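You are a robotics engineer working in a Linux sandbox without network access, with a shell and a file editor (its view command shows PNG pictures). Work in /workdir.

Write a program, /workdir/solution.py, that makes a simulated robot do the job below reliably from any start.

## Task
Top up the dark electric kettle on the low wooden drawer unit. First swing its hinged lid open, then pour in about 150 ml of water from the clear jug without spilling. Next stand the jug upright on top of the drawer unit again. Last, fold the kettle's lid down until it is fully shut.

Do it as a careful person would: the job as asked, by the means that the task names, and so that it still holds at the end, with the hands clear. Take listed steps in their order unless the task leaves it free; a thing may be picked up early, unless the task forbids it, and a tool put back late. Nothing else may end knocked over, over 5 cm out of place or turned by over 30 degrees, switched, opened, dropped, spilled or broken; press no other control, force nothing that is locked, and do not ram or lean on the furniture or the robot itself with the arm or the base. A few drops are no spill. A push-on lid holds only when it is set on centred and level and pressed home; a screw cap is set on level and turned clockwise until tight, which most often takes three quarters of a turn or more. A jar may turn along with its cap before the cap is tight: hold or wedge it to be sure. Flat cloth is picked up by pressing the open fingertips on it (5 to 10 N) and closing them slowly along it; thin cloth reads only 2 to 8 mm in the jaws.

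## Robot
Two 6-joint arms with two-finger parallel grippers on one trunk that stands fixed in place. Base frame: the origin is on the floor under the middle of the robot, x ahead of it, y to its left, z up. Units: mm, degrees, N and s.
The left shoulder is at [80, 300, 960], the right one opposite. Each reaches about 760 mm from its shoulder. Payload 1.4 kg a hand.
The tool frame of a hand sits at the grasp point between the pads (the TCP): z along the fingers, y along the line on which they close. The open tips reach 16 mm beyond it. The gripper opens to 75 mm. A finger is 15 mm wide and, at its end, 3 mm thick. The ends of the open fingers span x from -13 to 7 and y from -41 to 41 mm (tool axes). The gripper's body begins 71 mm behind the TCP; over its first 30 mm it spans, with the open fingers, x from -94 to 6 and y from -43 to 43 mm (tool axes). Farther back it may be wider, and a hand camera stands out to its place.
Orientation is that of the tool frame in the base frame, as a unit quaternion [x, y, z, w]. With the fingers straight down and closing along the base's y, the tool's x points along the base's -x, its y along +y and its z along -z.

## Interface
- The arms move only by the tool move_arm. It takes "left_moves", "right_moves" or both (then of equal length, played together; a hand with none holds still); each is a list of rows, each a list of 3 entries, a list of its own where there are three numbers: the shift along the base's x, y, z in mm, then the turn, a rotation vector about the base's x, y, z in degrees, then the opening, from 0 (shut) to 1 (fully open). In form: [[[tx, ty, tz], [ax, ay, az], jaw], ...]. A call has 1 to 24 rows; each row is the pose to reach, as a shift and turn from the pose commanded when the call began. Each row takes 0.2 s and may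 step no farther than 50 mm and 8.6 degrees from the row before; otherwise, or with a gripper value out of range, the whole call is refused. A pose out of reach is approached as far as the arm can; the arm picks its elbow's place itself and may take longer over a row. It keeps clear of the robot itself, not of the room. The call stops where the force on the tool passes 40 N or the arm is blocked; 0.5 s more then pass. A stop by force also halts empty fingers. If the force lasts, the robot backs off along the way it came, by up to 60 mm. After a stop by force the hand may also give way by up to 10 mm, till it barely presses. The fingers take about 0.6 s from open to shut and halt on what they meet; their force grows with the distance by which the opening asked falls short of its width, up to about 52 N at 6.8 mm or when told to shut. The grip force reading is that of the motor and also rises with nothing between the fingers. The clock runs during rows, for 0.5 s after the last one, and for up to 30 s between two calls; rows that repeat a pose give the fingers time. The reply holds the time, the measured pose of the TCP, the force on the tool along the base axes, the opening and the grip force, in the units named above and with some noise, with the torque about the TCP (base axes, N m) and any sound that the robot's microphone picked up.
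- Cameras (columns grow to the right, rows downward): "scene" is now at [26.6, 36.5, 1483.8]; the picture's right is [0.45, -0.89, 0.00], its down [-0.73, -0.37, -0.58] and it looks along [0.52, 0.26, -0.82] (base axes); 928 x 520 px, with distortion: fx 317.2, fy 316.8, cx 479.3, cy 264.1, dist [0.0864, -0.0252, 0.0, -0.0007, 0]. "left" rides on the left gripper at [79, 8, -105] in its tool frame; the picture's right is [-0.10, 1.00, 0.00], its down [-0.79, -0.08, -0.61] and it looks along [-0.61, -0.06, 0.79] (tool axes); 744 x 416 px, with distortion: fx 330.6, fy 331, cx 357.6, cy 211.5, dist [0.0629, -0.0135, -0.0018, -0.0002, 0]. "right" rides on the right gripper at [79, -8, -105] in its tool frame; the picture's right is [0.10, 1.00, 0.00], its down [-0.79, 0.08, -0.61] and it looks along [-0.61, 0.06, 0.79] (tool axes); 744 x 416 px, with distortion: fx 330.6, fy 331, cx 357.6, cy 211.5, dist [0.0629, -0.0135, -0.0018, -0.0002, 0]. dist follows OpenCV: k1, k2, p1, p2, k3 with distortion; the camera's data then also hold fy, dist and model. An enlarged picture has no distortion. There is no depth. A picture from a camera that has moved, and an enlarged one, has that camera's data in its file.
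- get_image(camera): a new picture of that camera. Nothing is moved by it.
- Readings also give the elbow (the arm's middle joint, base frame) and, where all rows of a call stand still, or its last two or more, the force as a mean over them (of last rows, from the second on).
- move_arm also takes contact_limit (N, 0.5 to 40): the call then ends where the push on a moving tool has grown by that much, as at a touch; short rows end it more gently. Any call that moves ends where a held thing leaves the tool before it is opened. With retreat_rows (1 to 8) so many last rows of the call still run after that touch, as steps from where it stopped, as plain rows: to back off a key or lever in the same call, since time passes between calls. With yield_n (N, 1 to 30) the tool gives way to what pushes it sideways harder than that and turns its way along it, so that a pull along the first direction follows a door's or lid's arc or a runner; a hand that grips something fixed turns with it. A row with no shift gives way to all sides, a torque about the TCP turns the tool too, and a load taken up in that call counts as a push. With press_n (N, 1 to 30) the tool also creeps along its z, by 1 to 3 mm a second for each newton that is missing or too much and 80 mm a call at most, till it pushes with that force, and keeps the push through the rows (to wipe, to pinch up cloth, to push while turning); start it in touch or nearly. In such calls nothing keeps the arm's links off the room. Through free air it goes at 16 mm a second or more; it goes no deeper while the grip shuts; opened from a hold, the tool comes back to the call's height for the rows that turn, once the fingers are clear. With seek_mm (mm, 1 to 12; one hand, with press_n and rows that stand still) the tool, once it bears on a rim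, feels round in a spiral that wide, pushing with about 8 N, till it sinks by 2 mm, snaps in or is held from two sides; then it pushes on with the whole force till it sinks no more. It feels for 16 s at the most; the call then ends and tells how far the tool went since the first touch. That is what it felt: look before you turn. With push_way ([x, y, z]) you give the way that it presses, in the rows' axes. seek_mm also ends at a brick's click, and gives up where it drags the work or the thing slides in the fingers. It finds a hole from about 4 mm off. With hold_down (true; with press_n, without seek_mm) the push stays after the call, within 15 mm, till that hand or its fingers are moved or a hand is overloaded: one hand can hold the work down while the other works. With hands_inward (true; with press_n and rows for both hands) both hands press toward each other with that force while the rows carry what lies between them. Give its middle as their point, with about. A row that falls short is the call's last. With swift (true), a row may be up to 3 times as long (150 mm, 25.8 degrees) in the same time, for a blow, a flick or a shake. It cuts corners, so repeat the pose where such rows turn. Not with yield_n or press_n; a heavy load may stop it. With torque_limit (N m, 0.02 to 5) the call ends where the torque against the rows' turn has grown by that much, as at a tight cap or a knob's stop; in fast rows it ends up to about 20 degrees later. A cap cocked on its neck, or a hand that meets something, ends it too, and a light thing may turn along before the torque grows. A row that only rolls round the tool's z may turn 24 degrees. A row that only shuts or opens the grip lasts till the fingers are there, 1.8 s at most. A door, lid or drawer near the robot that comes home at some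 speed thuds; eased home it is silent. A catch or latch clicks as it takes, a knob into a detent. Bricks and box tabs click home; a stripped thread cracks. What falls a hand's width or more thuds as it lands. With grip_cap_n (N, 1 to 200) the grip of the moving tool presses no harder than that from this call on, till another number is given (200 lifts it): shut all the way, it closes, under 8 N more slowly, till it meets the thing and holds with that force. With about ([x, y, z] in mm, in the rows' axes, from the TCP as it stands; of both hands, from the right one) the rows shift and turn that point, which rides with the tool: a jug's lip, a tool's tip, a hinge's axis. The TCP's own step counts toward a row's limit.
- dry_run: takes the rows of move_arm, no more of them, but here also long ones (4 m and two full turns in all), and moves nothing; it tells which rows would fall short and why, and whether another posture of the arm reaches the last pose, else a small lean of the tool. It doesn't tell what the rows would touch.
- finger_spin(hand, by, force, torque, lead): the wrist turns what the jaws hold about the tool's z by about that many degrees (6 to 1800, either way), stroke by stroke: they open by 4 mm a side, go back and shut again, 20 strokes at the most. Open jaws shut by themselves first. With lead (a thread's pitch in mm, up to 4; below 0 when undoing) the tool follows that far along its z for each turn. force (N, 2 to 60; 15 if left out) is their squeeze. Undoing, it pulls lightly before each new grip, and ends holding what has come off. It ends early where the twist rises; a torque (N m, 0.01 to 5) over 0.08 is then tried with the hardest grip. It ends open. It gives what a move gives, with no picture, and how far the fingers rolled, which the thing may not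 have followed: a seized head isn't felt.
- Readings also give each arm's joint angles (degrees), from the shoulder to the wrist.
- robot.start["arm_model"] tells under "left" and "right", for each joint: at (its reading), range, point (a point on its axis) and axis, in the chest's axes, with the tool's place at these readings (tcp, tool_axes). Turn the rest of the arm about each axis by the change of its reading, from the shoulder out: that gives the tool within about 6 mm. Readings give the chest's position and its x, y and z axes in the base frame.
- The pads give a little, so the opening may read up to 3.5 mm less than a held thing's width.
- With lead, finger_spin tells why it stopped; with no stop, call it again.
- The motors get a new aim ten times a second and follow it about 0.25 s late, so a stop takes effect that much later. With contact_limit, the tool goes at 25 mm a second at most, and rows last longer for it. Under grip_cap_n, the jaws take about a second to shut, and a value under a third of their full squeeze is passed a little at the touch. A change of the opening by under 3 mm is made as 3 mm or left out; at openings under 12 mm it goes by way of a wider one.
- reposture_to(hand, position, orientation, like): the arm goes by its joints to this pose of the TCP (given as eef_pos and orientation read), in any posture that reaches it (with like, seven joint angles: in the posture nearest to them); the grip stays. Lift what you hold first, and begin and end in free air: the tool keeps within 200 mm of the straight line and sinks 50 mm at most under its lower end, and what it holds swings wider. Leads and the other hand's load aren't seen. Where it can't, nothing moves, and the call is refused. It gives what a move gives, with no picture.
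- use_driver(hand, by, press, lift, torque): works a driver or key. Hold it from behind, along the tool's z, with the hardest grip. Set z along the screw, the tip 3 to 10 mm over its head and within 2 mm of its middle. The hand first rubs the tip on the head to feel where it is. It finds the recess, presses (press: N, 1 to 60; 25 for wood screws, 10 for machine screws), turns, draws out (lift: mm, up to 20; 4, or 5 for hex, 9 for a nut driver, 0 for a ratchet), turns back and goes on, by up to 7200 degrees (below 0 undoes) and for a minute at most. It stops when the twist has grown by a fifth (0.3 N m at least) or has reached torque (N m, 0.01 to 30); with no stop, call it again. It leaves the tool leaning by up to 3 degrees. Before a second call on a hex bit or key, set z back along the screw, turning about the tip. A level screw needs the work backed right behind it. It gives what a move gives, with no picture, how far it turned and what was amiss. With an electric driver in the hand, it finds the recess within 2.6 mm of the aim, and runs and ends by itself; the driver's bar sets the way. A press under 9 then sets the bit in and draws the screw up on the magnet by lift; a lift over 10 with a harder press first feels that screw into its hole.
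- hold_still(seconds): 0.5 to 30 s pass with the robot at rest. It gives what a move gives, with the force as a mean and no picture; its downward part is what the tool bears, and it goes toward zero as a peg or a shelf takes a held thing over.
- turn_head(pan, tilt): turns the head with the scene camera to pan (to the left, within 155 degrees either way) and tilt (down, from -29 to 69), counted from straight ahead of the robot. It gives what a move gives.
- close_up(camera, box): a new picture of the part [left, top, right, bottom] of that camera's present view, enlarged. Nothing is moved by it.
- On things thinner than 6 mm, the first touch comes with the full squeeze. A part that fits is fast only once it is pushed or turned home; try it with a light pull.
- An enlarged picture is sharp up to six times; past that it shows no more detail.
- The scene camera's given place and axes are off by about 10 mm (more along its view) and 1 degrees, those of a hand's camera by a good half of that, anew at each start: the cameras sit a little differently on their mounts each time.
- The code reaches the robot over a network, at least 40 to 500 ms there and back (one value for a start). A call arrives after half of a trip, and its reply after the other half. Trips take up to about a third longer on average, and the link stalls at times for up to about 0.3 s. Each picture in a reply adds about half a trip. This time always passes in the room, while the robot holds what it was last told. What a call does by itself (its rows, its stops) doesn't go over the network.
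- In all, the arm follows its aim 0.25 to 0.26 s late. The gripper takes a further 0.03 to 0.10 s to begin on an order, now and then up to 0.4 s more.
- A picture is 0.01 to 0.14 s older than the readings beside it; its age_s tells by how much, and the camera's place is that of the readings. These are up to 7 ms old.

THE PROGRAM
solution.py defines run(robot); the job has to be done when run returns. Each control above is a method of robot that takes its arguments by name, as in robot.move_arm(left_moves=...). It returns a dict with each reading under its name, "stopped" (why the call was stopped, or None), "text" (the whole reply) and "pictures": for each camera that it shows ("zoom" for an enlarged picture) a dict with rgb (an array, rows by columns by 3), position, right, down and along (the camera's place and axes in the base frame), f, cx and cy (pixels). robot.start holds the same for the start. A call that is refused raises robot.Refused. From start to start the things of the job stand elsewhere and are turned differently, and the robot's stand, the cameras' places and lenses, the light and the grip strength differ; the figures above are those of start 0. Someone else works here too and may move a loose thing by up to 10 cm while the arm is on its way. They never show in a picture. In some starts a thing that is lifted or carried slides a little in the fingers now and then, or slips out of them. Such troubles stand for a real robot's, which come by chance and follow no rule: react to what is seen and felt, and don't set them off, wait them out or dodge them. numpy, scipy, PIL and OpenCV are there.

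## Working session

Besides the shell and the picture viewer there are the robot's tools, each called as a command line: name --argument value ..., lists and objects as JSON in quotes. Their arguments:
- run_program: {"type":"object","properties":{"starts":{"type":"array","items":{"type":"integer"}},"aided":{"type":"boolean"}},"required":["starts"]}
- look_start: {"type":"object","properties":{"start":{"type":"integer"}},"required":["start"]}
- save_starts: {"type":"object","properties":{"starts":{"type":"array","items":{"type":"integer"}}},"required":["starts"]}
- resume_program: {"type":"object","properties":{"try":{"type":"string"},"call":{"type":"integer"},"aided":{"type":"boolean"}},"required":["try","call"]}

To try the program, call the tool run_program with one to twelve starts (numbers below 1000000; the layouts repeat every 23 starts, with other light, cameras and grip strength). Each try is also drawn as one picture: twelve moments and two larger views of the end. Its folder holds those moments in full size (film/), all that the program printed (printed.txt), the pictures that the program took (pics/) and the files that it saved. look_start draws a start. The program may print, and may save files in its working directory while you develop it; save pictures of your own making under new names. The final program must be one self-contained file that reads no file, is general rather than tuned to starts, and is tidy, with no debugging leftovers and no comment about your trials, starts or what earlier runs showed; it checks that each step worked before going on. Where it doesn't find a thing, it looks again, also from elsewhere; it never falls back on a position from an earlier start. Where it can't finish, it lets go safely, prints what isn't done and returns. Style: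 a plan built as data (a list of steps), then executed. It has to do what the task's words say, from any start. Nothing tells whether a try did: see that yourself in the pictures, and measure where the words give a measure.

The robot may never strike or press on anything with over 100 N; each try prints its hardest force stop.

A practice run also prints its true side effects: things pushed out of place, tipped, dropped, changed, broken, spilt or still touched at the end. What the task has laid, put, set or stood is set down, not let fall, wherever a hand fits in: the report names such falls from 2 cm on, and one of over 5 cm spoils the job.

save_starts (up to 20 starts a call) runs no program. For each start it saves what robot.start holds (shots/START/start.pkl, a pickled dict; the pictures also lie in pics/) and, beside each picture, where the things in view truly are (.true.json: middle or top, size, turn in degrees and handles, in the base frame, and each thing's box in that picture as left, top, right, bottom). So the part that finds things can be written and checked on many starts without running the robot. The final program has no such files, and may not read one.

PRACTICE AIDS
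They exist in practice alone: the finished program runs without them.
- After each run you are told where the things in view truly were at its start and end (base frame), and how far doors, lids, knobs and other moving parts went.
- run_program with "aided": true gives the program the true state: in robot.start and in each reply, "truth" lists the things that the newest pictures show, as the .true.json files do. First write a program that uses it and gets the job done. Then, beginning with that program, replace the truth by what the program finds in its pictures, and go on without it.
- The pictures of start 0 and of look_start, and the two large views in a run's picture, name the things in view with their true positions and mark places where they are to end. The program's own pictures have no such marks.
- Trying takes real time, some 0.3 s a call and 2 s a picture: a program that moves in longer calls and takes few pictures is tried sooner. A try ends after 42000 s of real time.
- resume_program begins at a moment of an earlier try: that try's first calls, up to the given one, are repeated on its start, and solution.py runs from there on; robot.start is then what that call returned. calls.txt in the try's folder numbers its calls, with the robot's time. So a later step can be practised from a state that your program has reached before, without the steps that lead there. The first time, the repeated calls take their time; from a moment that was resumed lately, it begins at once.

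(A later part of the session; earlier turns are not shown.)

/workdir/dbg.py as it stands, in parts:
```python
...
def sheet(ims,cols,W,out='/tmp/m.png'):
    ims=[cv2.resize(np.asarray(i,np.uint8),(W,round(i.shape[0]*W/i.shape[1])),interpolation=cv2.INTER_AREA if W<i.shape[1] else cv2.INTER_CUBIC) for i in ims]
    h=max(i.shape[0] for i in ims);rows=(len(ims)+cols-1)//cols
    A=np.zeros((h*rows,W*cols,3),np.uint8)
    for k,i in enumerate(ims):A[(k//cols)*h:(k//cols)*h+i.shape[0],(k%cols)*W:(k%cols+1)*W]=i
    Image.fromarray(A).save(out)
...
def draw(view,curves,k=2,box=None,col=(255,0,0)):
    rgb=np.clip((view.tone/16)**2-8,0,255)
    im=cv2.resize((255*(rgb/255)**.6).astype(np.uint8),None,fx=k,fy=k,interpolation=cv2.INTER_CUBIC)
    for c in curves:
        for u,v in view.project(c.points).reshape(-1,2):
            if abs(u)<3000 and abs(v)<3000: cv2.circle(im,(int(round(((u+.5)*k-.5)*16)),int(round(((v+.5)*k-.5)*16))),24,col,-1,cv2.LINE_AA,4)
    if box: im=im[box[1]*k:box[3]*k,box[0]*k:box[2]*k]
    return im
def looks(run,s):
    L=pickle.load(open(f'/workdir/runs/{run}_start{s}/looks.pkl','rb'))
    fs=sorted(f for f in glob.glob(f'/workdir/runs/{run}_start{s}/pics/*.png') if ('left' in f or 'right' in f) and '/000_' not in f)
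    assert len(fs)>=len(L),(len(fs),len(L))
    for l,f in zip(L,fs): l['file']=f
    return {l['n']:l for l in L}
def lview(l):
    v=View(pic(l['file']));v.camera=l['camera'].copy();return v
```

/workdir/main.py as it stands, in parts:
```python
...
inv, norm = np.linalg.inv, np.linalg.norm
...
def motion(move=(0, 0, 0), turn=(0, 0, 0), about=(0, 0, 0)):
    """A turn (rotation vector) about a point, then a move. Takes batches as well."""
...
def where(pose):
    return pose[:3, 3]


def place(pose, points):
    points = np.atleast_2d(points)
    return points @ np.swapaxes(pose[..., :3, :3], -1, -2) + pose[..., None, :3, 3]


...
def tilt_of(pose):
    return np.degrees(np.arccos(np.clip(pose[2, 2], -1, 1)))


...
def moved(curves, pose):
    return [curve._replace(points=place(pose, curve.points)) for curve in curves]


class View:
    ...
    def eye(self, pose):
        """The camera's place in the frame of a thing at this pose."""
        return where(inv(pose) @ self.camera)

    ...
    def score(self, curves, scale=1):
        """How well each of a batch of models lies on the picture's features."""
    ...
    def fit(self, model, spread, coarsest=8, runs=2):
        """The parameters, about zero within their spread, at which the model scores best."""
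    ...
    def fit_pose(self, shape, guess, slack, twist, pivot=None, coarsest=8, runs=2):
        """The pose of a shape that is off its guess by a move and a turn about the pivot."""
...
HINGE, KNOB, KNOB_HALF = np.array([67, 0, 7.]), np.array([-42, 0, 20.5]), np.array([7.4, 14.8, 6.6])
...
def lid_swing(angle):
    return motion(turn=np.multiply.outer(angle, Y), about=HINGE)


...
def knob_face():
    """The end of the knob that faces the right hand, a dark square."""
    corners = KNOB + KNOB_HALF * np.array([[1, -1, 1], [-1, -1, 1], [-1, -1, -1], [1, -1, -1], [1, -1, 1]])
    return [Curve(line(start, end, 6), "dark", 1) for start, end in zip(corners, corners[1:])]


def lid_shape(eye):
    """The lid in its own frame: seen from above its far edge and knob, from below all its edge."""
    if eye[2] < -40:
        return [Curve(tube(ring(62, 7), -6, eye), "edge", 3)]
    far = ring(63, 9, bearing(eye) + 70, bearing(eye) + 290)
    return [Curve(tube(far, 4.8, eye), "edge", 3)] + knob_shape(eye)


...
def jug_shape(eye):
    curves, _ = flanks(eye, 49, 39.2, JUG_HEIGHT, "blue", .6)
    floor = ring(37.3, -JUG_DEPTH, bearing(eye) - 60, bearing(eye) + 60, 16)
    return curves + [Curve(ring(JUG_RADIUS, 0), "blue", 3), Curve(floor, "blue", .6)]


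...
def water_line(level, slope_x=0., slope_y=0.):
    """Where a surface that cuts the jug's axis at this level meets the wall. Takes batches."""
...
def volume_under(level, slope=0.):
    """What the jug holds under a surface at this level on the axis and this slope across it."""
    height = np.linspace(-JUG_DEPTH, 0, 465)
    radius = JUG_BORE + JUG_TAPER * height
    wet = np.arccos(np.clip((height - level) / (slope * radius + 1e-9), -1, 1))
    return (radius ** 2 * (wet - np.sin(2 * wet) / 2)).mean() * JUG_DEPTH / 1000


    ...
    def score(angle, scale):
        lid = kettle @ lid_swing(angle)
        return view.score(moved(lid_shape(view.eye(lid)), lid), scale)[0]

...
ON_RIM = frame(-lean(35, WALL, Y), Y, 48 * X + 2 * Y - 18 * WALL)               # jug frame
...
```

```bash
cd /workdir && cut -c1-215 runs/024_start0/log.txt | sed -n '/>> water_is_poured/,$p' | sed 's/ K [^J]*J/ J/' | head -130
```

```text
>> water_is_poured #49
   fit jug_shape sc 0.63 move -3.5 -1.6 12.0 turn 0.7 -0.6 -0.0
<< water_is_poured False lid 82.8 V 200.1 offL -4.1 6.6 3.5 offR -0.2 5.5 -0.5 skew 1.0 0.8 -0.7 |  lid 84.6 J 382.0 80.0 660.0 t0 y54.0
>> grip_jug #53
   #54 t81.1 l n10 P 338.1 105.0 900.9 F -0.1 0.3 2.5 w75.1 | lid 84.6 J 382.0 80.0 660.0 t0 y54.0
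   #55 t82.9 l n6 P 339.9 105.5 801.5 F -0.3 -0.4 3.2 w75.1 | lid 84.6 J 382.0 80.0 660.0 t0 y54.0
   look #56 left
   fit jug_shape sc 0.38 move 2.0 0.3 -7.7 turn -0.1 0.3 -0.0
   #57 t85.0 l n5 P 356.6 105.5 751.1 F 0.2 0.7 2.9 w38.0 | lid 84.6 J 382.0 80.0 660.0 t0 y54.0
   look #58 left
   fit jug_shape sc 0.30 move -2.2 -2.3 0.6 turn 0.8 -0.4 0.0
   #59 t87.2 l n6 P 365.4 103.3 703.8 F -1.5 0.0 3.5 w38.0 | lid 84.6 J 382.0 80.0 660.0 t0 y54.0
   #60 t89.5 l n7 P 367.0 103.2 704.6 F -1.2 0.2 1.3 w5.2 | lid 84.6 J 381.0 78.0 661.0 t1 y52.0
   look #61 left
   fit jug_shape sc 0.28 move -0.6 -0.1 -0.4 turn -0.4 0.9 0.0
<< grip_jug None lid 82.8 V 200.1 offL -4.1 6.6 3.5 offR -0.2 5.5 -0.5 skew 0.8 0.3 -0.3 |  lid 84.6 J 381.0 78.0 661.0 t1 y52.0
>> lift_jug #61
   #62 t91.4 l n5 P 364.1 104.2 738.0 F 3.3 -0.4 -8.9 w5.2 | lid 84.6 J 378.0 81.0 692.0 t0 y52.0   est J 364.2 59.4 694.0 t0.7
   look #63 left
   fit jug_shape sc 0.26 move -0.2 -0.2 0.0 turn 0.0 -0.1 0.0
   #64 t96.0 l n18 P 349.8 118.2 949.0 F -0.2 -0.5 -5.4 w4.3 | lid 84.6 J 367.0 91.0 903.0 t5 y50.0   est J 350.5 73.0 905.3 t1.3
   look #65 left
   fit jug_shape sc 0.18 move 1.1 -1.0 -0.8 turn -4.2 0.8 0.0
<< lift_jug None lid 82.8 V 200.1 offL -4.1 6.6 3.5 offR -0.2 5.5 -0.5 skew 0.8 0.3 -0.3 |  lid 84.6 J 367.0 91.0 903.0 t5 y50.0
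>> pour #65
   fit round_parts sc 0.45 move 20.6 0.7 -23.6 turn -0.2 1.0 -0.0
   fit shape sc 0.35 move 0.2 0.0 -0.3 turn -0.1 0.1 -0.1
   fit shape sc 0.35 move -0.2 0.0 0.3 turn -0.0 0.0 0.1
   fit round_parts sc 0.47 move 13.4 1.0 -10.2 turn -0.1 0.7 0.0
   fit shape sc 0.39 move 1.5 0.4 -1.9 turn -0.5 -0.0 -1.1
   fit shape sc 0.41 move 0.0 -0.2 -0.0 turn 0.0 -0.0 0.0
   #69 t104.9 l n22 P 605.8 92.6 978.5 F 3.7 -3.2 -0.7 w4.3 | lid 84.6 J 611.0 77.0 922.0 t24 y8.0   est J 593.1 73.9 916.9 t25.5
   #70 t105.9 l n2 P 605.5 93.0 977.2 F 1.9 -1.2 -2.1 w4.3 | lid 84.6 J 610.0 78.0 920.0 t24 y8.0   est J 592.2 74.6 915.7 t25.2
   #71 t106.9 l n2 P 604.3 92.0 968.5 F -3.0 2.6 -5.1 w4.3 | lid 84.6 J 609.0 78.0 911.0 t24 y8.0   est J 590.3 73.7 907.1 t24.9
   look #72 left
   fit jug_shape sc 0.23 move 1.6 2.9 0.9 turn 0.6 0.7 0.0
   #73 t109.4 l n8 P 571.3 50.4 942.3 F 7.5 -5.5 -2.6 w4.3 | lid 84.6 J 589.0 53.0 884.0 t45 y1.0   est J 569.9 51.8 878.2 t44.9
   #74 t110.4 l n2 P 570.9 49.7 942.2 F 2.6 -2.5 -3.7 w4.3 | lid 84.6 J 589.0 52.0 884.0 t45 y1.0   est J 569.6 51.0 878.1 t44.9
   #75 t111.4 l n2 P 570.8 49.2 945.9 F 3.6 -1.9 -3.7 w4.3 | lid 84.6 J 590.0 51.0 888.0 t45 y1.0   est J 569.8 50.2 881.8 t44.9
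   look #76 left
   #77 t113.8 l n8 P 563.2 41.3 940.5 F 0.1 -0.8 -1.1 w4.3 | lid 84.6 J 589.0 50.0 887.0 t55 y-5.0   est J 570.1 51.0 877.5 t55.5
   look #78 left
   #79 t116.3 l n9 P 553.3 31.4 932.2 F 0.9 0.6 -1.4 w4.3 | lid 84.6 J 586.0 47.0 883.0 t66 y-14.0   est J 567.3 49.7 872.4 t66.1
   look #80 left
   #81 t118.9 l n9 P 543.8 20.9 926.1 F -2.0 5.0 1.3 w4.1 | lid 84.6 J 582.0 42.0 884.0 t76 y-24.0   est J 564.4 46.7 871.1 t76.2
   look #82 left
   #83 t121.1 l n0 P 543.9 20.9 925.9 F -0.8 1.4 0.1 w4.1 | lid 84.6 J 582.0 42.0 883.0 t76 y-24.0   est J 564.5 46.7 870.9 t76.2
   look #84 left
   #85 t123.4 l n0 P 543.9 20.9 925.9 F -0.5 1.0 1.4 w4.1 | lid 84.6 J 582.0 42.0 883.0 t76 y-24.0   est J 564.5 46.7 870.9 t76.2
   look #86 left
   #87 t125.6 l n0 P 543.9 20.9 925.9 F -1.6 1.1 0.7 w4.1 | lid 84.6 J 582.0 42.0 883.0 t76 y-24.0   est J 564.5 46.7 870.9 t76.2
   look #88 left
   #89 t127.7 l n7 P 567.9 48.4 944.7 F -3.6 2.4 -4.2 w4.1 | lid 84.6 J 588.0 50.0 889.0 t48 y-1.0   est J 569.8 52.4 880.7 t48.6
   look #90 left
<< pour None lid 84.1 V 200.1 offL -4.1 6.6 3.5 offR -0.2 5.5 -0.5 skew 0.8 0.3 -0.3 |  lid 84.6 J 588.0 50.0 889.0 t48 y-1.0
>> stand_jug_down #90
   #91 t133.3 l n24 P 363.4 108.9 947.9 F 3.2 -2.0 -0.5 w4.1 | lid 84.6 J 377.0 82.0 901.0 t1 y51.0   est J 362.6 66.1 903.0 t0.8
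   look #92 left
   fit jug_shape sc 0.22 move -0.8 -3.0 -0.7 turn -0.5 -0.1 0.0
   #93 t137.5 l n16 P 368.6 98.6 766.8 F 0.8 0.4 0.5 w4.1 | lid 84.6 J 384.0 74.0 721.0 t1 y51.0   est J 370.6 55.0 721.3 t0.9
   look #94 left
   fit jug_shape sc 0.26 move -1.2 1.4 0.3 turn 0.3 0.3 -0.0
   #95 t139.9 l n7 P 379.5 95.7 718.2 F -3.2 1.6 1.7 w4.1 | lid 84.6 J 394.0 70.0 672.0 t1 y51.0   est J 380.0 51.0 672.7 t0.7
   #96 t140.9 l n2 P 379.7 97.9 716.1 F -1.8 1.6 0.6 w4.1 | lid 84.6 J 395.0 74.0 670.0 t1 y51.0   est J 380.5 53.9 669.8 t0.2
   #97 t141.9 l n2 P 380.1 97.0 716.7 F -2.2 0.8 0.5 w4.1 | lid 84.6 J 396.0 73.0 670.0 t1 y50.0   est J 380.6 52.9 670.5 t0.1
   #98 t143.9 l n7 P 381.2 96.0 706.6 F -2.3 2.1 4.2 w4.1 | lid 84.6 J 397.0 71.0 660.0 t0 y50.0   est J 381.5 51.9 660.4 t0.3
   #99 t146.7 l n7 P 381.3 95.7 707.1 F 0.5 0.1 -0.2 w37.1 | lid 84.6 J 396.0 72.0 660.0 t0 y50.0   est J 381.5 51.5 661.0 t0.2
<< stand_jug_down None lid 84.1 V 200.1 offL -4.1 6.6 3.5 offR -0.2 5.5 -0.5 skew 0.8 0.3 -0.3 |  lid 84.6 J 396.0 72.0 660.0 t0 y50.0
>> clear_hands #99
   #100 t148.5 l n6 P 378.8 97.4 704.6 F 1.5 -0.1 -1.3 w37.1 | lid 84.6 J 396.0 72.0 660.0 t0 y50.0
   #101 t152.1 l n15 P 372.0 89.7 890.9 F 0.7 0.1 -2.1 w37.1 | lid 84.6 J 396.0 72.0 660.0 t0 y50.0
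   #102 t154.5 l n9 P 358.2 297.9 942.4 F -7.7 -0.3 -1.6 w75.1 | lid 84.6 J 396.0 72.0 660.0 t0 y50.0
<< clear_hands None lid 84.1 V 200.1 offL -4.1 6.6 3.5 offR -0.2 5.5 -0.5 skew 0.8 0.3 -0.3 |  lid 84.6 J 396.0 72.0 660.0 t0 y50.0
>> water_is_poured #102
   fit jug_shape sc 0.62 move -4.9 -2.5 16.4 turn 0.7 -0.6 -0.0
<< water_is_poured True lid 84.1 V 51.2 offL -4.1 6.6 3.5 offR -0.2 5.5 -0.5 skew 0.8 0.3 -0.3 |  lid 84.6 J 396.0 72.0 660.0 t0 y50.0
>> lid_is_shut #106
   fit round_parts sc 0.47 move 20.3 0.6 -23.2 turn -0.0 1.0 0.0
   fit shape sc 0.38 move 0.5 -0.0 -0.4 turn 0.0 0.1 -1.1
   fit shape sc 0.36 move -0.2 -0.0 0.4 turn -0.0 -0.0 -0.8
   fit round_parts sc 0.50 move 11.3 0.5 -7.3 turn 0.2 0.5 0.0
   fit shape sc 0.42 move -0.0 -0.6 -0.7 turn 0.3 -0.2 0.9
   fit shape sc 0.45 move 0.3 0.2 0.0 turn -0.0 0.2 -1.2
<< lid_is_shut False lid 82.5 V 51.2 offL -4.1 6.6 3.5 offR -0.2 5.5 -0.5 skew 0.8 0.3 -0.3 |  lid 84.6 J 396.0 72.0 660.0 t0 y50.0
>> grip_knob #109
   #110 t165.2 r n22 P 579.7 -183.9 940.1 F -3.3 -1.3 2.7 w74.8 | lid 84.6 J 396.0 72.0 660.0 t0 y50.0
   look #111 right
   fit lid_shape sc 0.61 move 1.2 5.1 1.1 turn 2.1 0.1 3.0
   #112 t167.6 r n7 P 601.3 -103.1 939.9 F -6.6 0.4 0.7 w41.8 | lid 84.6 J 396.0 72.0 660.0 t0 y50.0
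   look #113 right
   #114 t169.4 r n5 P 602.1 -67.4 936.6 F -7.0 -1.0 2.6 w41.8 | lid 84.6 J 396.0 72.0 660.0 t0 y50.0
   #115 t170.6 r n3 P 598.3 -62.6 932.7 F 5.7 0.9 -2.2 w41.8 | lid 84.2 J 396.0 72.0 660.0 t0 y50.0
   #116 t173.0 r n7 P 597.5 -62.2 936.7 F 6.2 0.1 -1.1 w14.5 | lid 84.7 J 396.0 72.0 660.0 t0 y50.0
<< grip_knob None lid 82.5 V 51.2 offL -4.1 6.6 3.5 offR 4.2 7.6 3.0 skew 0.8 0.3 -0.3 |  lid 84.7 J 396.0 72.0 660.0 t0 y50.0
>> lower_lid #116
   #117 t175.0 r n7 P 597.5 -62.2 936.6 F 4.9 0.6 -0.5 w14.8 | lid 84.7 J 396.0 72.0 660.0 t0 y50.0
   #118 t179.7 r n20 P 508.1 10.6 856.2 F -1.4 -2.2 3.3 w14.8 | lid 4.8 J 396.0 72.0 660.0 t0 y50.0
<< lower_lid None lid 82.5 V 51.2 offL -4.1 6.6 3.5 offR 4.2 7.6 3.0 skew 0.8 0.3 -0.3 |  lid 4.8 J 396.0 72.0 660.0 t0 y50.0
>> press_lid_home #118
   #119 t180.7 r n2 P 507.0 10.2 854.4 F 0.4 0.3 0.6 w14.8 | lid 4.0 J 396.0 72.0 660.0 t0 y50.0
   #120 t181.7 r n2 P 506.1 7.9 851.5 F -2.3 -0.8 4.6 w14.5 | lid 3.0 J 396.0 72.0 660.0 t0 y50.0
   #121 t182.7 r n2 P 505.2 8.0 850.4 F -0.5 0.0 3.5 w14.8 | lid 2.6 J 396.0 72.0 660.0 t0 y50.0
   #122 t183.6 r n2 P 505.1 7.7 849.5 F -0.1 0.3 6.8 w14.5 | lid 2.4 J 396.0 72.0 660.0 t0 y50.0
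   #123 t184.7 r n2 P 505.0 7.1 848.1 F -0.3 0.9 8.2 w14.5 | lid 2.2 J 396.0 72.0 660.0 t0 y50.0
   #124 t185.7 r n2 P 503.9 7.1 846.3 F 0.3 0.7 10.6 w14.8 | lid 1.9 J 396.0 72.0 660.0 t0 y50.0
   #125 t186.7 r n2 P 503.5 6.2 844.8 F -0.1 0.0 12.4 w14.8 | lid 1.7 J 396.0 72.0 660.0 t0 y50.0
   #126 t187.7 r n2 P 503.3 6.2 842.3 F -0.6 0.5 14.1 w14.8 | lid 0.8 J 396.0 72.0 660.0 t0 y50.0
   #127 t188.7 r n2 P 502.7 5.8 840.4 F -1.0 -0.7 16.4 w14.8 | lid -0.0 J 396.0 72.0 660.0 t0 y50.0 heard: click
<< press_lid_home None lid 82.5 V 51.2 offL -4.1 6.6 3.5 offR 4.2 7.6 3.0 skew 0.8 0.3 -0.3 |  lid -0.0 J 396.0 72.0 660.0 t0 y50.0
>> clear_hands #127
   #128 t190.5 r n6 P 505.8 8.4 846.9 F -3.6 -2.4 0.9 w14.8 | lid -0.0 J 396.0 72.0 660.0 t0 y50.0
   #129 t192.7 r n7 P 506.1 8.8 847.8 F -1.2 0.3 0.5 w38.0 | lid -0.0 J 396.0 72.0 660.0 t0 y50.0
   #130 t194.7 r n7 P 463.8 -54.3 892.9 F 2.7 1.5 -1.6 w38.0 | lid -0.0 J 396.0 72.0 660.0 t0 y50.0
   #131 t199.1 r n19 P 356.9 -301.9 943.5 F -5.5 0.8 -2.0 w74.8 | lid -0.0 J 396.0 72.0 660.0 t0 y50.0
<< clear_hands None lid 82.5 V 51.2 offL -4.1 6.6 3.5 offR 4.2 7.6 3.0 skew 0.8 0.3 -0.3 |  lid -0.0 J 396.0 72.0 660.0 t0 y50.0
>> lid_is_shut #131
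   fit round_parts sc 0.54 move -4.2 -0.1 5.3 turn 0.5 -0.4 0.0
   fit shape sc 0.51 move -0.0 0.0 0.1 turn -0.0 0.0 0.3
   fit shape sc 0.51 move 0.1 0.0 -0.2 turn -0.0 -0.0 0.3
   fit round_parts sc 0.49 move 9.6 -0.9 -0.8 turn 0.1 0.5 0.0
   fit shape sc 0.33 move 0.1 -0.0 -0.2 turn 0.1 -0.1 -0.4
   fit shape sc 0.35 move 0.0 -0.0 -0.1 turn 0.0 -0.0 -0.5
<< lid_is_shut True lid 0.1 V 51.2 offL -4.1 6.6 3.5 offR 4.2 7.6 3.0 skew 0.8 0.3 -0.3 |  lid -0.0 J 396.0 72.0 660.0 t0 y50.0
```

View /workdir/runs/024_start0/film.png

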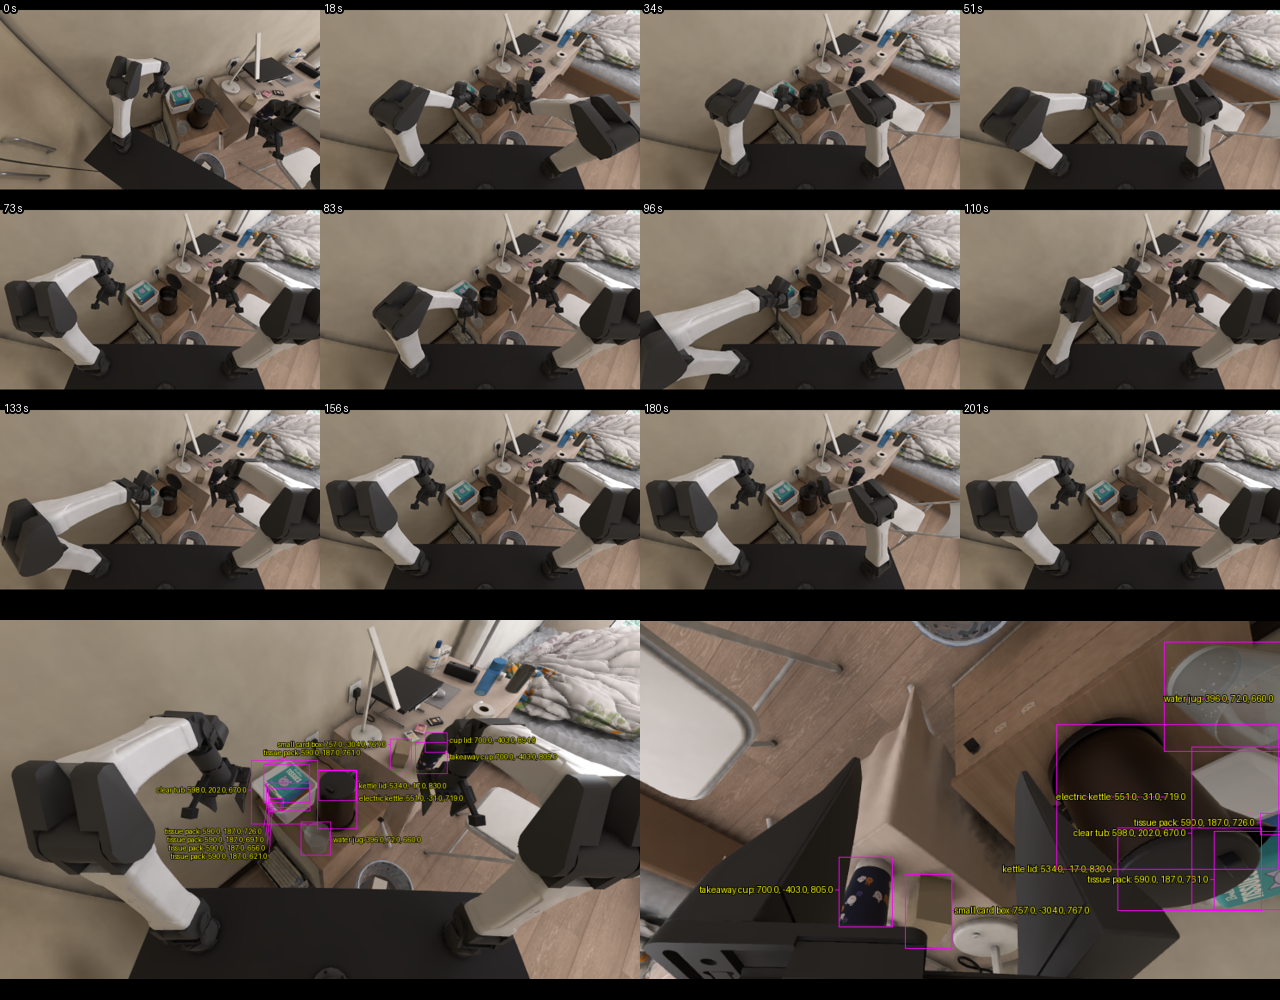

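```bash
cd /workdir && cut -c1-200 runs/024_start2/log.txt | sed 's/ K [^J]*J.*//' | sed -n '1,45p'; cat > v2.py <<'E'
from dbg import *
run,s=sys.argv[1],sys.argv[2]
L=looks(run,s)
print([(n,l['step']) for n,l in L.items()])
ims=[draw(lview(L[int(n)]),[],1) for n in sys.argv[3:]]
if ims: sheet(ims,2,744)
E
python v2.py 024 2
```

```text
>> lid_is_open #0
   fit round_parts sc 0.55 move 7.4 -3.0 -9.3 turn 1.0 0.4 -0.0
   fit shape sc 0.51 move 0.0 -0.1 0.1 turn 0.1 0.1 0.2
   fit shape sc 0.51 move -0.1 0.1 -0.1 turn -0.0 -0.0 -0.4
   fit round_parts sc 0.50 move 7.5 -3.6 -1.0 turn 1.1 1.0 0.0
   fit shape sc 0.35 move 0.2 -0.1 -0.1 turn 0.1 0.1 -0.4
   fit shape sc 0.38 move -3.0 0.9 -3.8 turn -0.0 -0.2 -1.9
<< lid_is_open False lid 0.3 V None offL 0.0 0.0 0.0 offR 0.0 0.0 0.0 skew 0.0 0.0 0.0 |  lid -0.0
>> reach_for_spout #3
   #4 t8.8 l n18 P 410.1 72.3 921.6 F 4.4 0.5 -0.8 w75.0 | lid -0.0
   look #5 left
   look #6 left
   fit kettle_shape sc 0.46 move 22.8 -9.9 14.7 turn 1.0 -2.9 0.7
   #7 t12.6 l n6 P 450.9 38.6 863.5 F -0.3 1.2 0.0 w0.0 | lid -0.0
   #8 t13.8 l n2 P 451.8 35.6 865.6 F 1.4 0.5 -2.5 w0.0 | lid -0.0
   look #9 left
   fit kettle_shape sc 0.44 move 0.9 0.1 1.5 turn -0.1 0.4 0.5
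<< reach_for_spout None lid 0.3 V None offL 9.0 -16.1 9.7 offR 0.0 0.0 0.0 skew 1.8 -2.0 0.5 |  lid -0.0
>> grip_knob #9
   #10 t19.9 r n21 P 415.4 -64.2 901.5 F -2.2 -2.5 3.0 w75.0 | lid -0.0
   look #11 right
   look #12 right
   fit lid_shape sc 0.51 move 4.2 4.9 -4.8 turn -1.3 4.5 -0.5
   #13 t23.6 r n8 P 483.5 -18.4 847.4 F -3.0 -1.8 1.5 w41.0 | lid -0.0
   #14 t24.9 r n2 P 485.7 -15.7 852.6 F 1.4 1.1 -0.9 w41.0 | lid -0.0
   #15 t26.1 r n2 P 483.8 -16.6 849.7 F 1.3 1.6 -1.8 w41.0 | lid -0.0
   look #16 right
!! the lid's knob does not show in the right camera
>> clear_hands #16
   #17 t28.5 l n6 P 452.2 35.2 866.0 F 0.5 -0.1 -0.2 w0.0 | lid -0.0
   #18 t30.6 l n7 P 423.1 60.1 938.4 F 3.8 -2.5 -1.7 w0.0 | lid -0.0
   #19 t35.2 l n19 P 364.8 306.1 943.8 F -1.9 -1.1 -1.1 w75.0 | lid -0.0
   #20 t37.2 r n6 P 484.1 -16.9 849.7 F 0.2 0.3 -1.8 w41.0 | lid -0.0
   #21 t39.4 r n7 P 431.7 -76.2 891.4 F 4.1 2.2 -1.6 w41.0 | lid -0.0
   #22 t44.0 r n19 P 352.1 -299.4 944.2 F -4.8 0.4 -1.5 w75.0 | lid -0.0
<< clear_hands None lid 0.3 V None offL 9.0 -16.1 9.7 offR 0.0 0.0 0.0 skew 1.8 -2.0 0.5 |  lid -0.0
>> lid_is_open #22
   fit round_parts sc 0.55 move 7.2 -3.0 -9.0 turn 1.0 0.4 0.0
   fit shape sc 0.51 move 0.1 -0.1 -0.0 turn 0.1 0.0 -0.3
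   fit shape sc 0.51 move -0.0 -0.0 -0.2 turn -0.0 -0.0 -0.3
   fit round_parts sc 0.47 move 4.4 -2.9 2.4 turn 0.3 0.5 0.0
   fit shape sc 0.34 move -0.3 0.1 0.4 turn -0.3 0.0 -1.6
   fit shape sc 0.40 move -2.0 0.1 -4.0 turn 0.0 0.2 -0.8
<< lid_is_open False lid 0.4 V None offL 9.0 -16.1 9.7 offR 0.0 0.0 0.0 skew 1.8 -2.0 0.5 |  lid -0.0
>> reach_for_spout #25
[(5, 'reach_for_spout'), (6, 'reach_for_spout'), (9, 'reach_for_spout'), (11, 'grip_knob'), (12, 'grip_knob'), (16, 'grip_knob'), (27, 'reach_for_spout'), (29, 'reach_for_spout'), (32, 'grip_knob'), (35, 'grip_knob'), (73, 'grip_jug'), (75, 'grip_jug'), (82, 'grip_jug'), (84, 'lift_jug'), (86, 'lift_jug'), (93, 'pour'), (96, 'pour'), (98, 'pour'), (100, 'pour'), (102, 'pour'), (104, 'pour'), (106, 'pour'), (108, 'pour'), (110, 'pour'), (112, 'stand_jug_down'), (114, 'stand_jug_down'), (130, 'grip_knob'), (134, 'grip_knob')]
```

```bash
cd /workdir && python v2.py 024 2 12 16 32 35 130 134 >/dev/null; sed -n '/>> pour/,/<< pour/p' runs/024_start2/log.txt | sed 's/ K [^J]*J/ J/' | cut -c1-200; grep water_is runs/024_start2/log.txt | cut -c1-80
```

```text
>> pour #86
   fit round_parts sc 0.42 move 7.9 -2.6 -12.0 turn -0.2 -0.3 -0.0
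   fit shape sc 0.32 move 0.0 0.0 -0.1 turn -0.1 -0.1 -0.3
   fit shape sc 0.32 move 0.0 0.0 0.0 turn -0.0 0.0 -0.1
   fit round_parts sc 0.49 move 22.5 -3.7 -20.2 turn 1.0 0.7 -0.0
   fit shape sc 0.43 move 0.9 0.4 -2.2 turn 0.4 0.7 0.3
   fit shape sc 0.47 move 0.3 -0.3 -0.7 turn 0.1 0.0 -0.8
   #90 t162.6 l n21 P 607.0 86.9 975.4 F -13.1 7.4 -8.3 w5.6 | lid 84.0 J 610.0 71.0 920.0 t23 y1.0   est J 587.8 58.9 913.6 t25.5
   #91 t163.8 l n2 P 606.0 87.4 962.4 F -6.7 2.3 -6.2 w5.6 | lid 84.0 J 607.0 72.0 906.0 t22 y0.0   est J 585.2 60.1 900.8 t25.0
   #92 t165.1 l n2 P 604.8 88.6 967.7 F 15.8 -8.1 0.1 w5.6 | lid 84.0 J 606.0 73.0 911.0 t22 y0.0   est J 584.5 60.9 906.1 t25.0
   look #93 left
   fit jug_shape sc 0.15 move 1.0 0.1 3.3 turn 3.7 2.4 0.0
   #94 t167.9 l n7 P 573.4 49.5 951.5 F 7.9 -5.7 -1.2 w5.6 | lid 84.0 J 589.0 45.0 891.0 t39 y-6.0   est J 563.5 34.4 884.6 t39.9
   #95 t169.1 l n2 P 573.8 49.5 947.6 F -0.6 -0.4 -2.3 w5.6 | lid 84.0 J 591.0 46.0 888.0 t40 y-5.0   est J 564.3 34.3 880.6 t40.0
   look #96 left
   #97 t171.8 l n8 P 564.6 42.4 942.5 F 3.1 -3.4 -2.0 w5.6 | lid 84.0 J 590.0 46.0 883.0 t50 y-10.0   est J 564.0 36.1 873.9 t50.6
   look #98 left
   #99 t174.8 l n9 P 555.1 35.1 937.8 F 2.4 -2.1 -1.6 w5.5 | lid 84.0 J 588.0 45.0 880.0 t60 y-16.0   est J 562.8 37.1 869.9 t60.6
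   look #100 left
   #101 t177.8 l n9 P 545.4 26.2 934.2 F 0.5 0.1 0.0 w5.5 | lid 84.0 J 585.0 41.0 881.0 t69 y-22.0   est J 560.4 34.8 868.7 t69.2
   look #102 left
   #103 t180.4 l n0 P 545.4 26.2 934.2 F -0.2 0.4 0.0 w5.4 | lid 84.0 J 585.0 41.0 881.0 t69 y-22.0   est J 560.4 34.8 868.7 t69.2
   look #104 left
   #105 t183.1 l n0 P 545.4 26.2 934.2 F -0.3 0.7 -0.4 w5.4 | lid 84.0 J 585.0 41.0 881.0 t69 y-22.0   est J 560.4 34.8 868.7 t69.2
   look #106 left
   #107 t185.8 l n0 P 545.4 26.2 934.2 F 0.5 0.6 0.1 w5.4 | lid 84.0 J 585.0 41.0 881.0 t69 y-22.0   est J 560.4 34.8 868.7 t69.2
   look #108 left
   #109 t188.3 l n7 P 573.9 49.6 947.8 F -1.6 0.7 -5.0 w5.4 | lid 84.0 J 591.0 45.0 888.0 t41 y-5.0   est J 565.8 35.8 880.4 t41.6
   look #110 left
<< pour None lid 82.6 V 260.0 offL 8.0 -17.5 9.7 offR 24.0 -12.0 -11.4 skew 1.6 -2.1 0.5 |  lid 84.0 J 591.0 45.0 888.0 t41 y-5.0
>> water_is_poured #66
<< water_is_poured False lid 82.4 V 260.0 offL 8.0 -17.5 9.7 offR 24.0 -12.0 -11
>> water_is_poured #120
<< water_is_poured True lid 82.6 V 101.5 offL 8.0 -17.5 9.7 offR 24.0 -12.0 -11.
```

View /tmp/m.png

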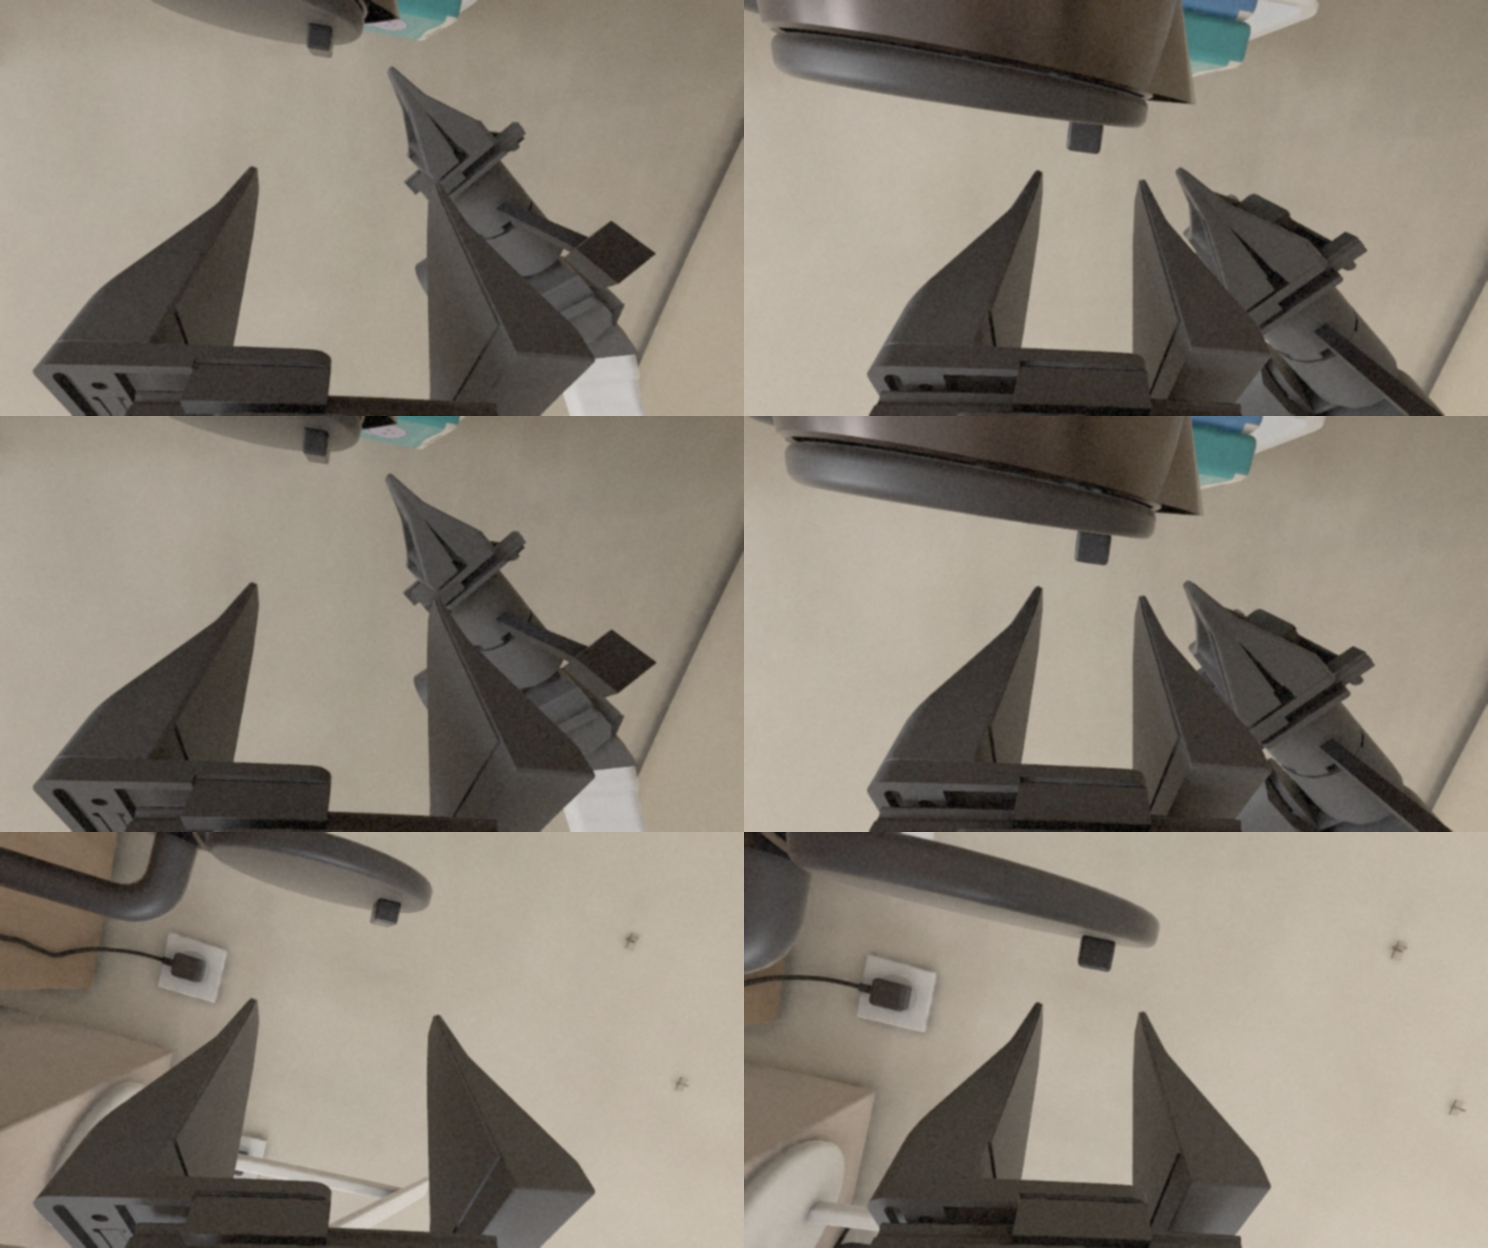

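```bash
cd /workdir && cat > v3.py <<'E'
from dbg import *
def knob(view,lid,span,ys=[0]):
    axis=np.arange(-span,span,.6);out=[]
    for y in ys:
        sh=np.array(list(product(axis,[y],axis)))
        m=view.score(moved(knob_face(),lid@motion(sh)),2);out.append((m.max(),sh[m.argmax()]))
    return out
ims=[]
for run,s,a,b,ang in [('024',2,12,16,0),('024',2,32,35,0),('024',2,130,134,82.6),('024',0,111,113,82.5),('021',0,12,15,0)]:
    L=looks(run,s);l=L[a];v=lview(l);lid=motion(l['offset'])@l['kettle']@lid_swing(ang)
    o=knob(v,lid,45);lid=lid@motion(o[0][1])
    seen,sc=v.fit_pose(lid_shape,lid,7,1.5,place(lid,KNOB)[0],4)
    print(run,s,a,'first %.2f'%o[0][0],o[0][1],'fit %.2f'%sc,place(inv(lid)@seen,KNOB)[0]-KNOB)
    ims.append(draw(v,moved(lid_shape(v.eye(seen)),seen),1,(0,0,744,240)))
    lid=motion(place(seen,KNOB)[0]-place(lid,KNOB)[0])@lid
    v=lview(L[b]);o=knob(v,lid,18,range(-24,25,6))
    print('   ',' '.join('%.2f'%x[0] for x in o),o[4][1])
    lid=lid@motion(max(o,key=lambda x:x[0])[1])
    seen,sc=v.fit_pose(lid_shape,lid,7,1.5,place(lid,KNOB)[0],4)
    print('    fit %.2f'%sc,place(inv(lid)@seen,KNOB)[0]-KNOB)
    ims.append(draw(v,moved(lid_shape(v.eye(seen)),seen),1,(0,0,744,240)))
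sheet(ims,2,900)
E
python v3.py
```

```text
024 2 12 first 0.66 [ 21.   0. -15.] fit 0.51 [ 1.   8.3 -3.2]
    0.41 0.37 0.33 0.35 0.42 0.51 0.56 0.57 0.55 [3.6 0.  8.4]
    fit 0.71 [  0.1 -16.7  -1.2]
024 2 32 first 0.61 [ 23.4   0.  -15. ] fit 0.45 [ 0.8  6.7 -2.8]
    0.38 0.35 0.31 0.37 0.49 0.56 0.58 0.57 0.54 [1.8 0.  7.2]
    fit 0.71 [ 0.2 -7.1 -1.1]
024 2 130 first 0.61 [-23.4   0.    6.6] fit 0.52 [-0.3 -0.2 -1. ]
    0.37 0.38 0.39 0.47 0.57 0.62 0.59 0.55 0.48 [0.  0.  0.6]
    fit 0.59 [-1.   1.3 -0.6]
024 0 111 first 0.63 [-3.   0.   1.8] fit 0.61 [-0.8  4.4 -1.1]
    0.46 0.49 0.49 0.61 0.69 0.69 0.64 0.55 0.45 [0.6 0.  1.8]
    fit 0.56 [ 0.7 -3.2 -0.4]
021 0 12 first 0.69 [-5.4  0.  -1.2] fit 0.65 [ 0.1  4.  -1.1]
    0.44 0.47 0.50 0.55 0.67 0.72 0.71 0.65 0.59 [1.2 0.  1.8]
    fit 0.59 [ 0.7  0.3 -0.5]
```

View /tmp/m.png

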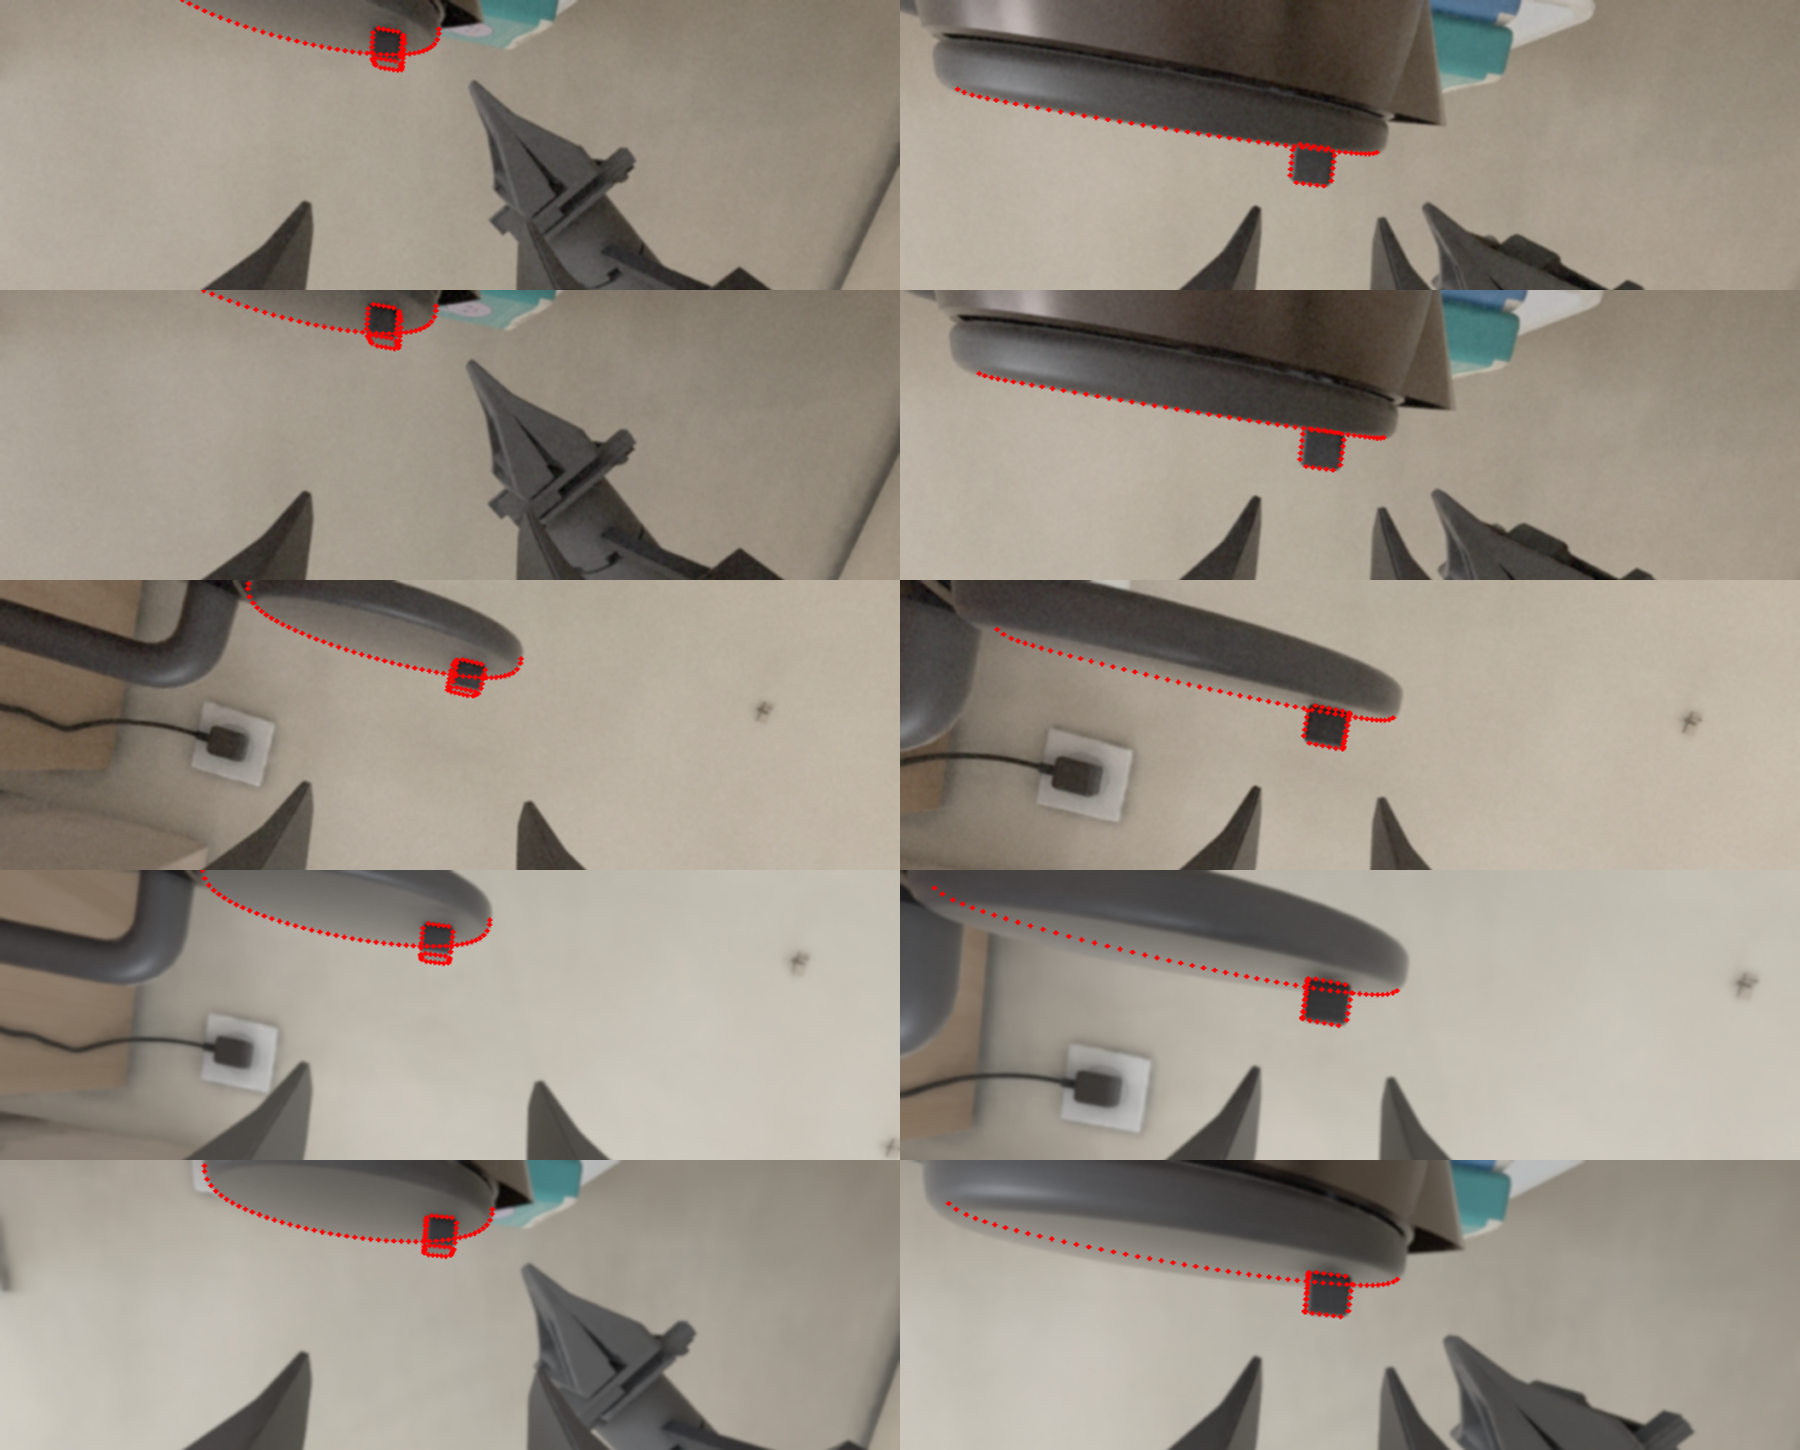

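```bash
cd /workdir && cat > v4.py <<'E'
from dbg import *
ims=[]
for run,s,ns in [('024',0,(72,76,78,88,90,92)),('024',2,(93,96,98,108,110,112))]:
    L=looks(run,s)
    for n in ns:
        l=L[n];v=lview(l);jug=l['tool']@l['held']
        seen,sc=v.fit_pose(jug_shape,np.eye(4),np.array([1,2.5,2.5]),np.array([3,1.5,.01]),where(ON_RIM)) if 0 else (np.eye(4),0)
        slope=-jug[2,:2]/jug[2,2]
        levels=np.arange(-200,-15)
        level=levels[v.score(moved(water_line(levels,*slope),jug),2).argmax()]
        st=np.r_[level,slope]
        best,sc=v.fit(lambda p:moved(water_line(*(st+p).T),jug),np.array([2,.05,.05]),4)
        p=st+best;sl=np.hypot(*p[1:])
        print(s,n,'sc %.2f'%sc,'V %.0f'%volume_under(p[0],sl),'tilt seen %.1f est %.1f true %d'%(np.degrees(np.arctan(sl)),tilt_of(jug),l['T']['water jug']['tilt']),p)
        ims.append(draw(v,moved(water_line(*p)+jug_shape(v.eye(jug)),jug),2,(0,0,480,320)))
sheet(ims,3,640)
E
python v4.py
```

```text
0 72 sc 0.32 V 187 tilt seen 26.2 est 24.9 true 24 [-77.2  -0.5   0. ]
0 76 sc 0.40 V 200 tilt seen 44.9 est 44.9 true 45 [-75.9  -1.   -0. ]
0 78 sc 0.22 V 194 tilt seen 53.6 est 55.5 true 55 [-78.8  -1.4  -0. ]
0 88 sc 0.04 V 131 tilt seen 76.3 est 76.2 true 76 [-141.8   -4.1    0. ]
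0 90 sc 0.19 V 48 tilt seen 49.4 est 48.6 true 48 [-115.    -1.2   -0. ]
0 92 sc 0.35 V 54 tilt seen 2.9 est 0.8 true 1 [-103.9    0.     0. ]
2 93 sc 0.23 V 254 tilt seen 26.5 est 25.0 true 22 [-64.5  -0.5  -0. ]
2 96 sc 0.20 V 262 tilt seen 38.9 est 40.0 true 40 [-63.6  -0.8   0. ]
2 98 sc 0.11 V 273 tilt seen 51.5 est 50.6 true 50 [-63.3  -1.3  -0. ]
2 108 sc 0.06 V 178 tilt seen 69.5 est 69.2 true 69 [-98.5  -2.7   0. ]
2 110 sc 0.16 V 100 tilt seen 40.1 est 41.6 true 41 [-95.7  -0.8  -0. ]
2 112 sc 0.21 V 92 tilt seen 2.6 est 0.7 true 1 [-95.9   0.   -0. ]
```

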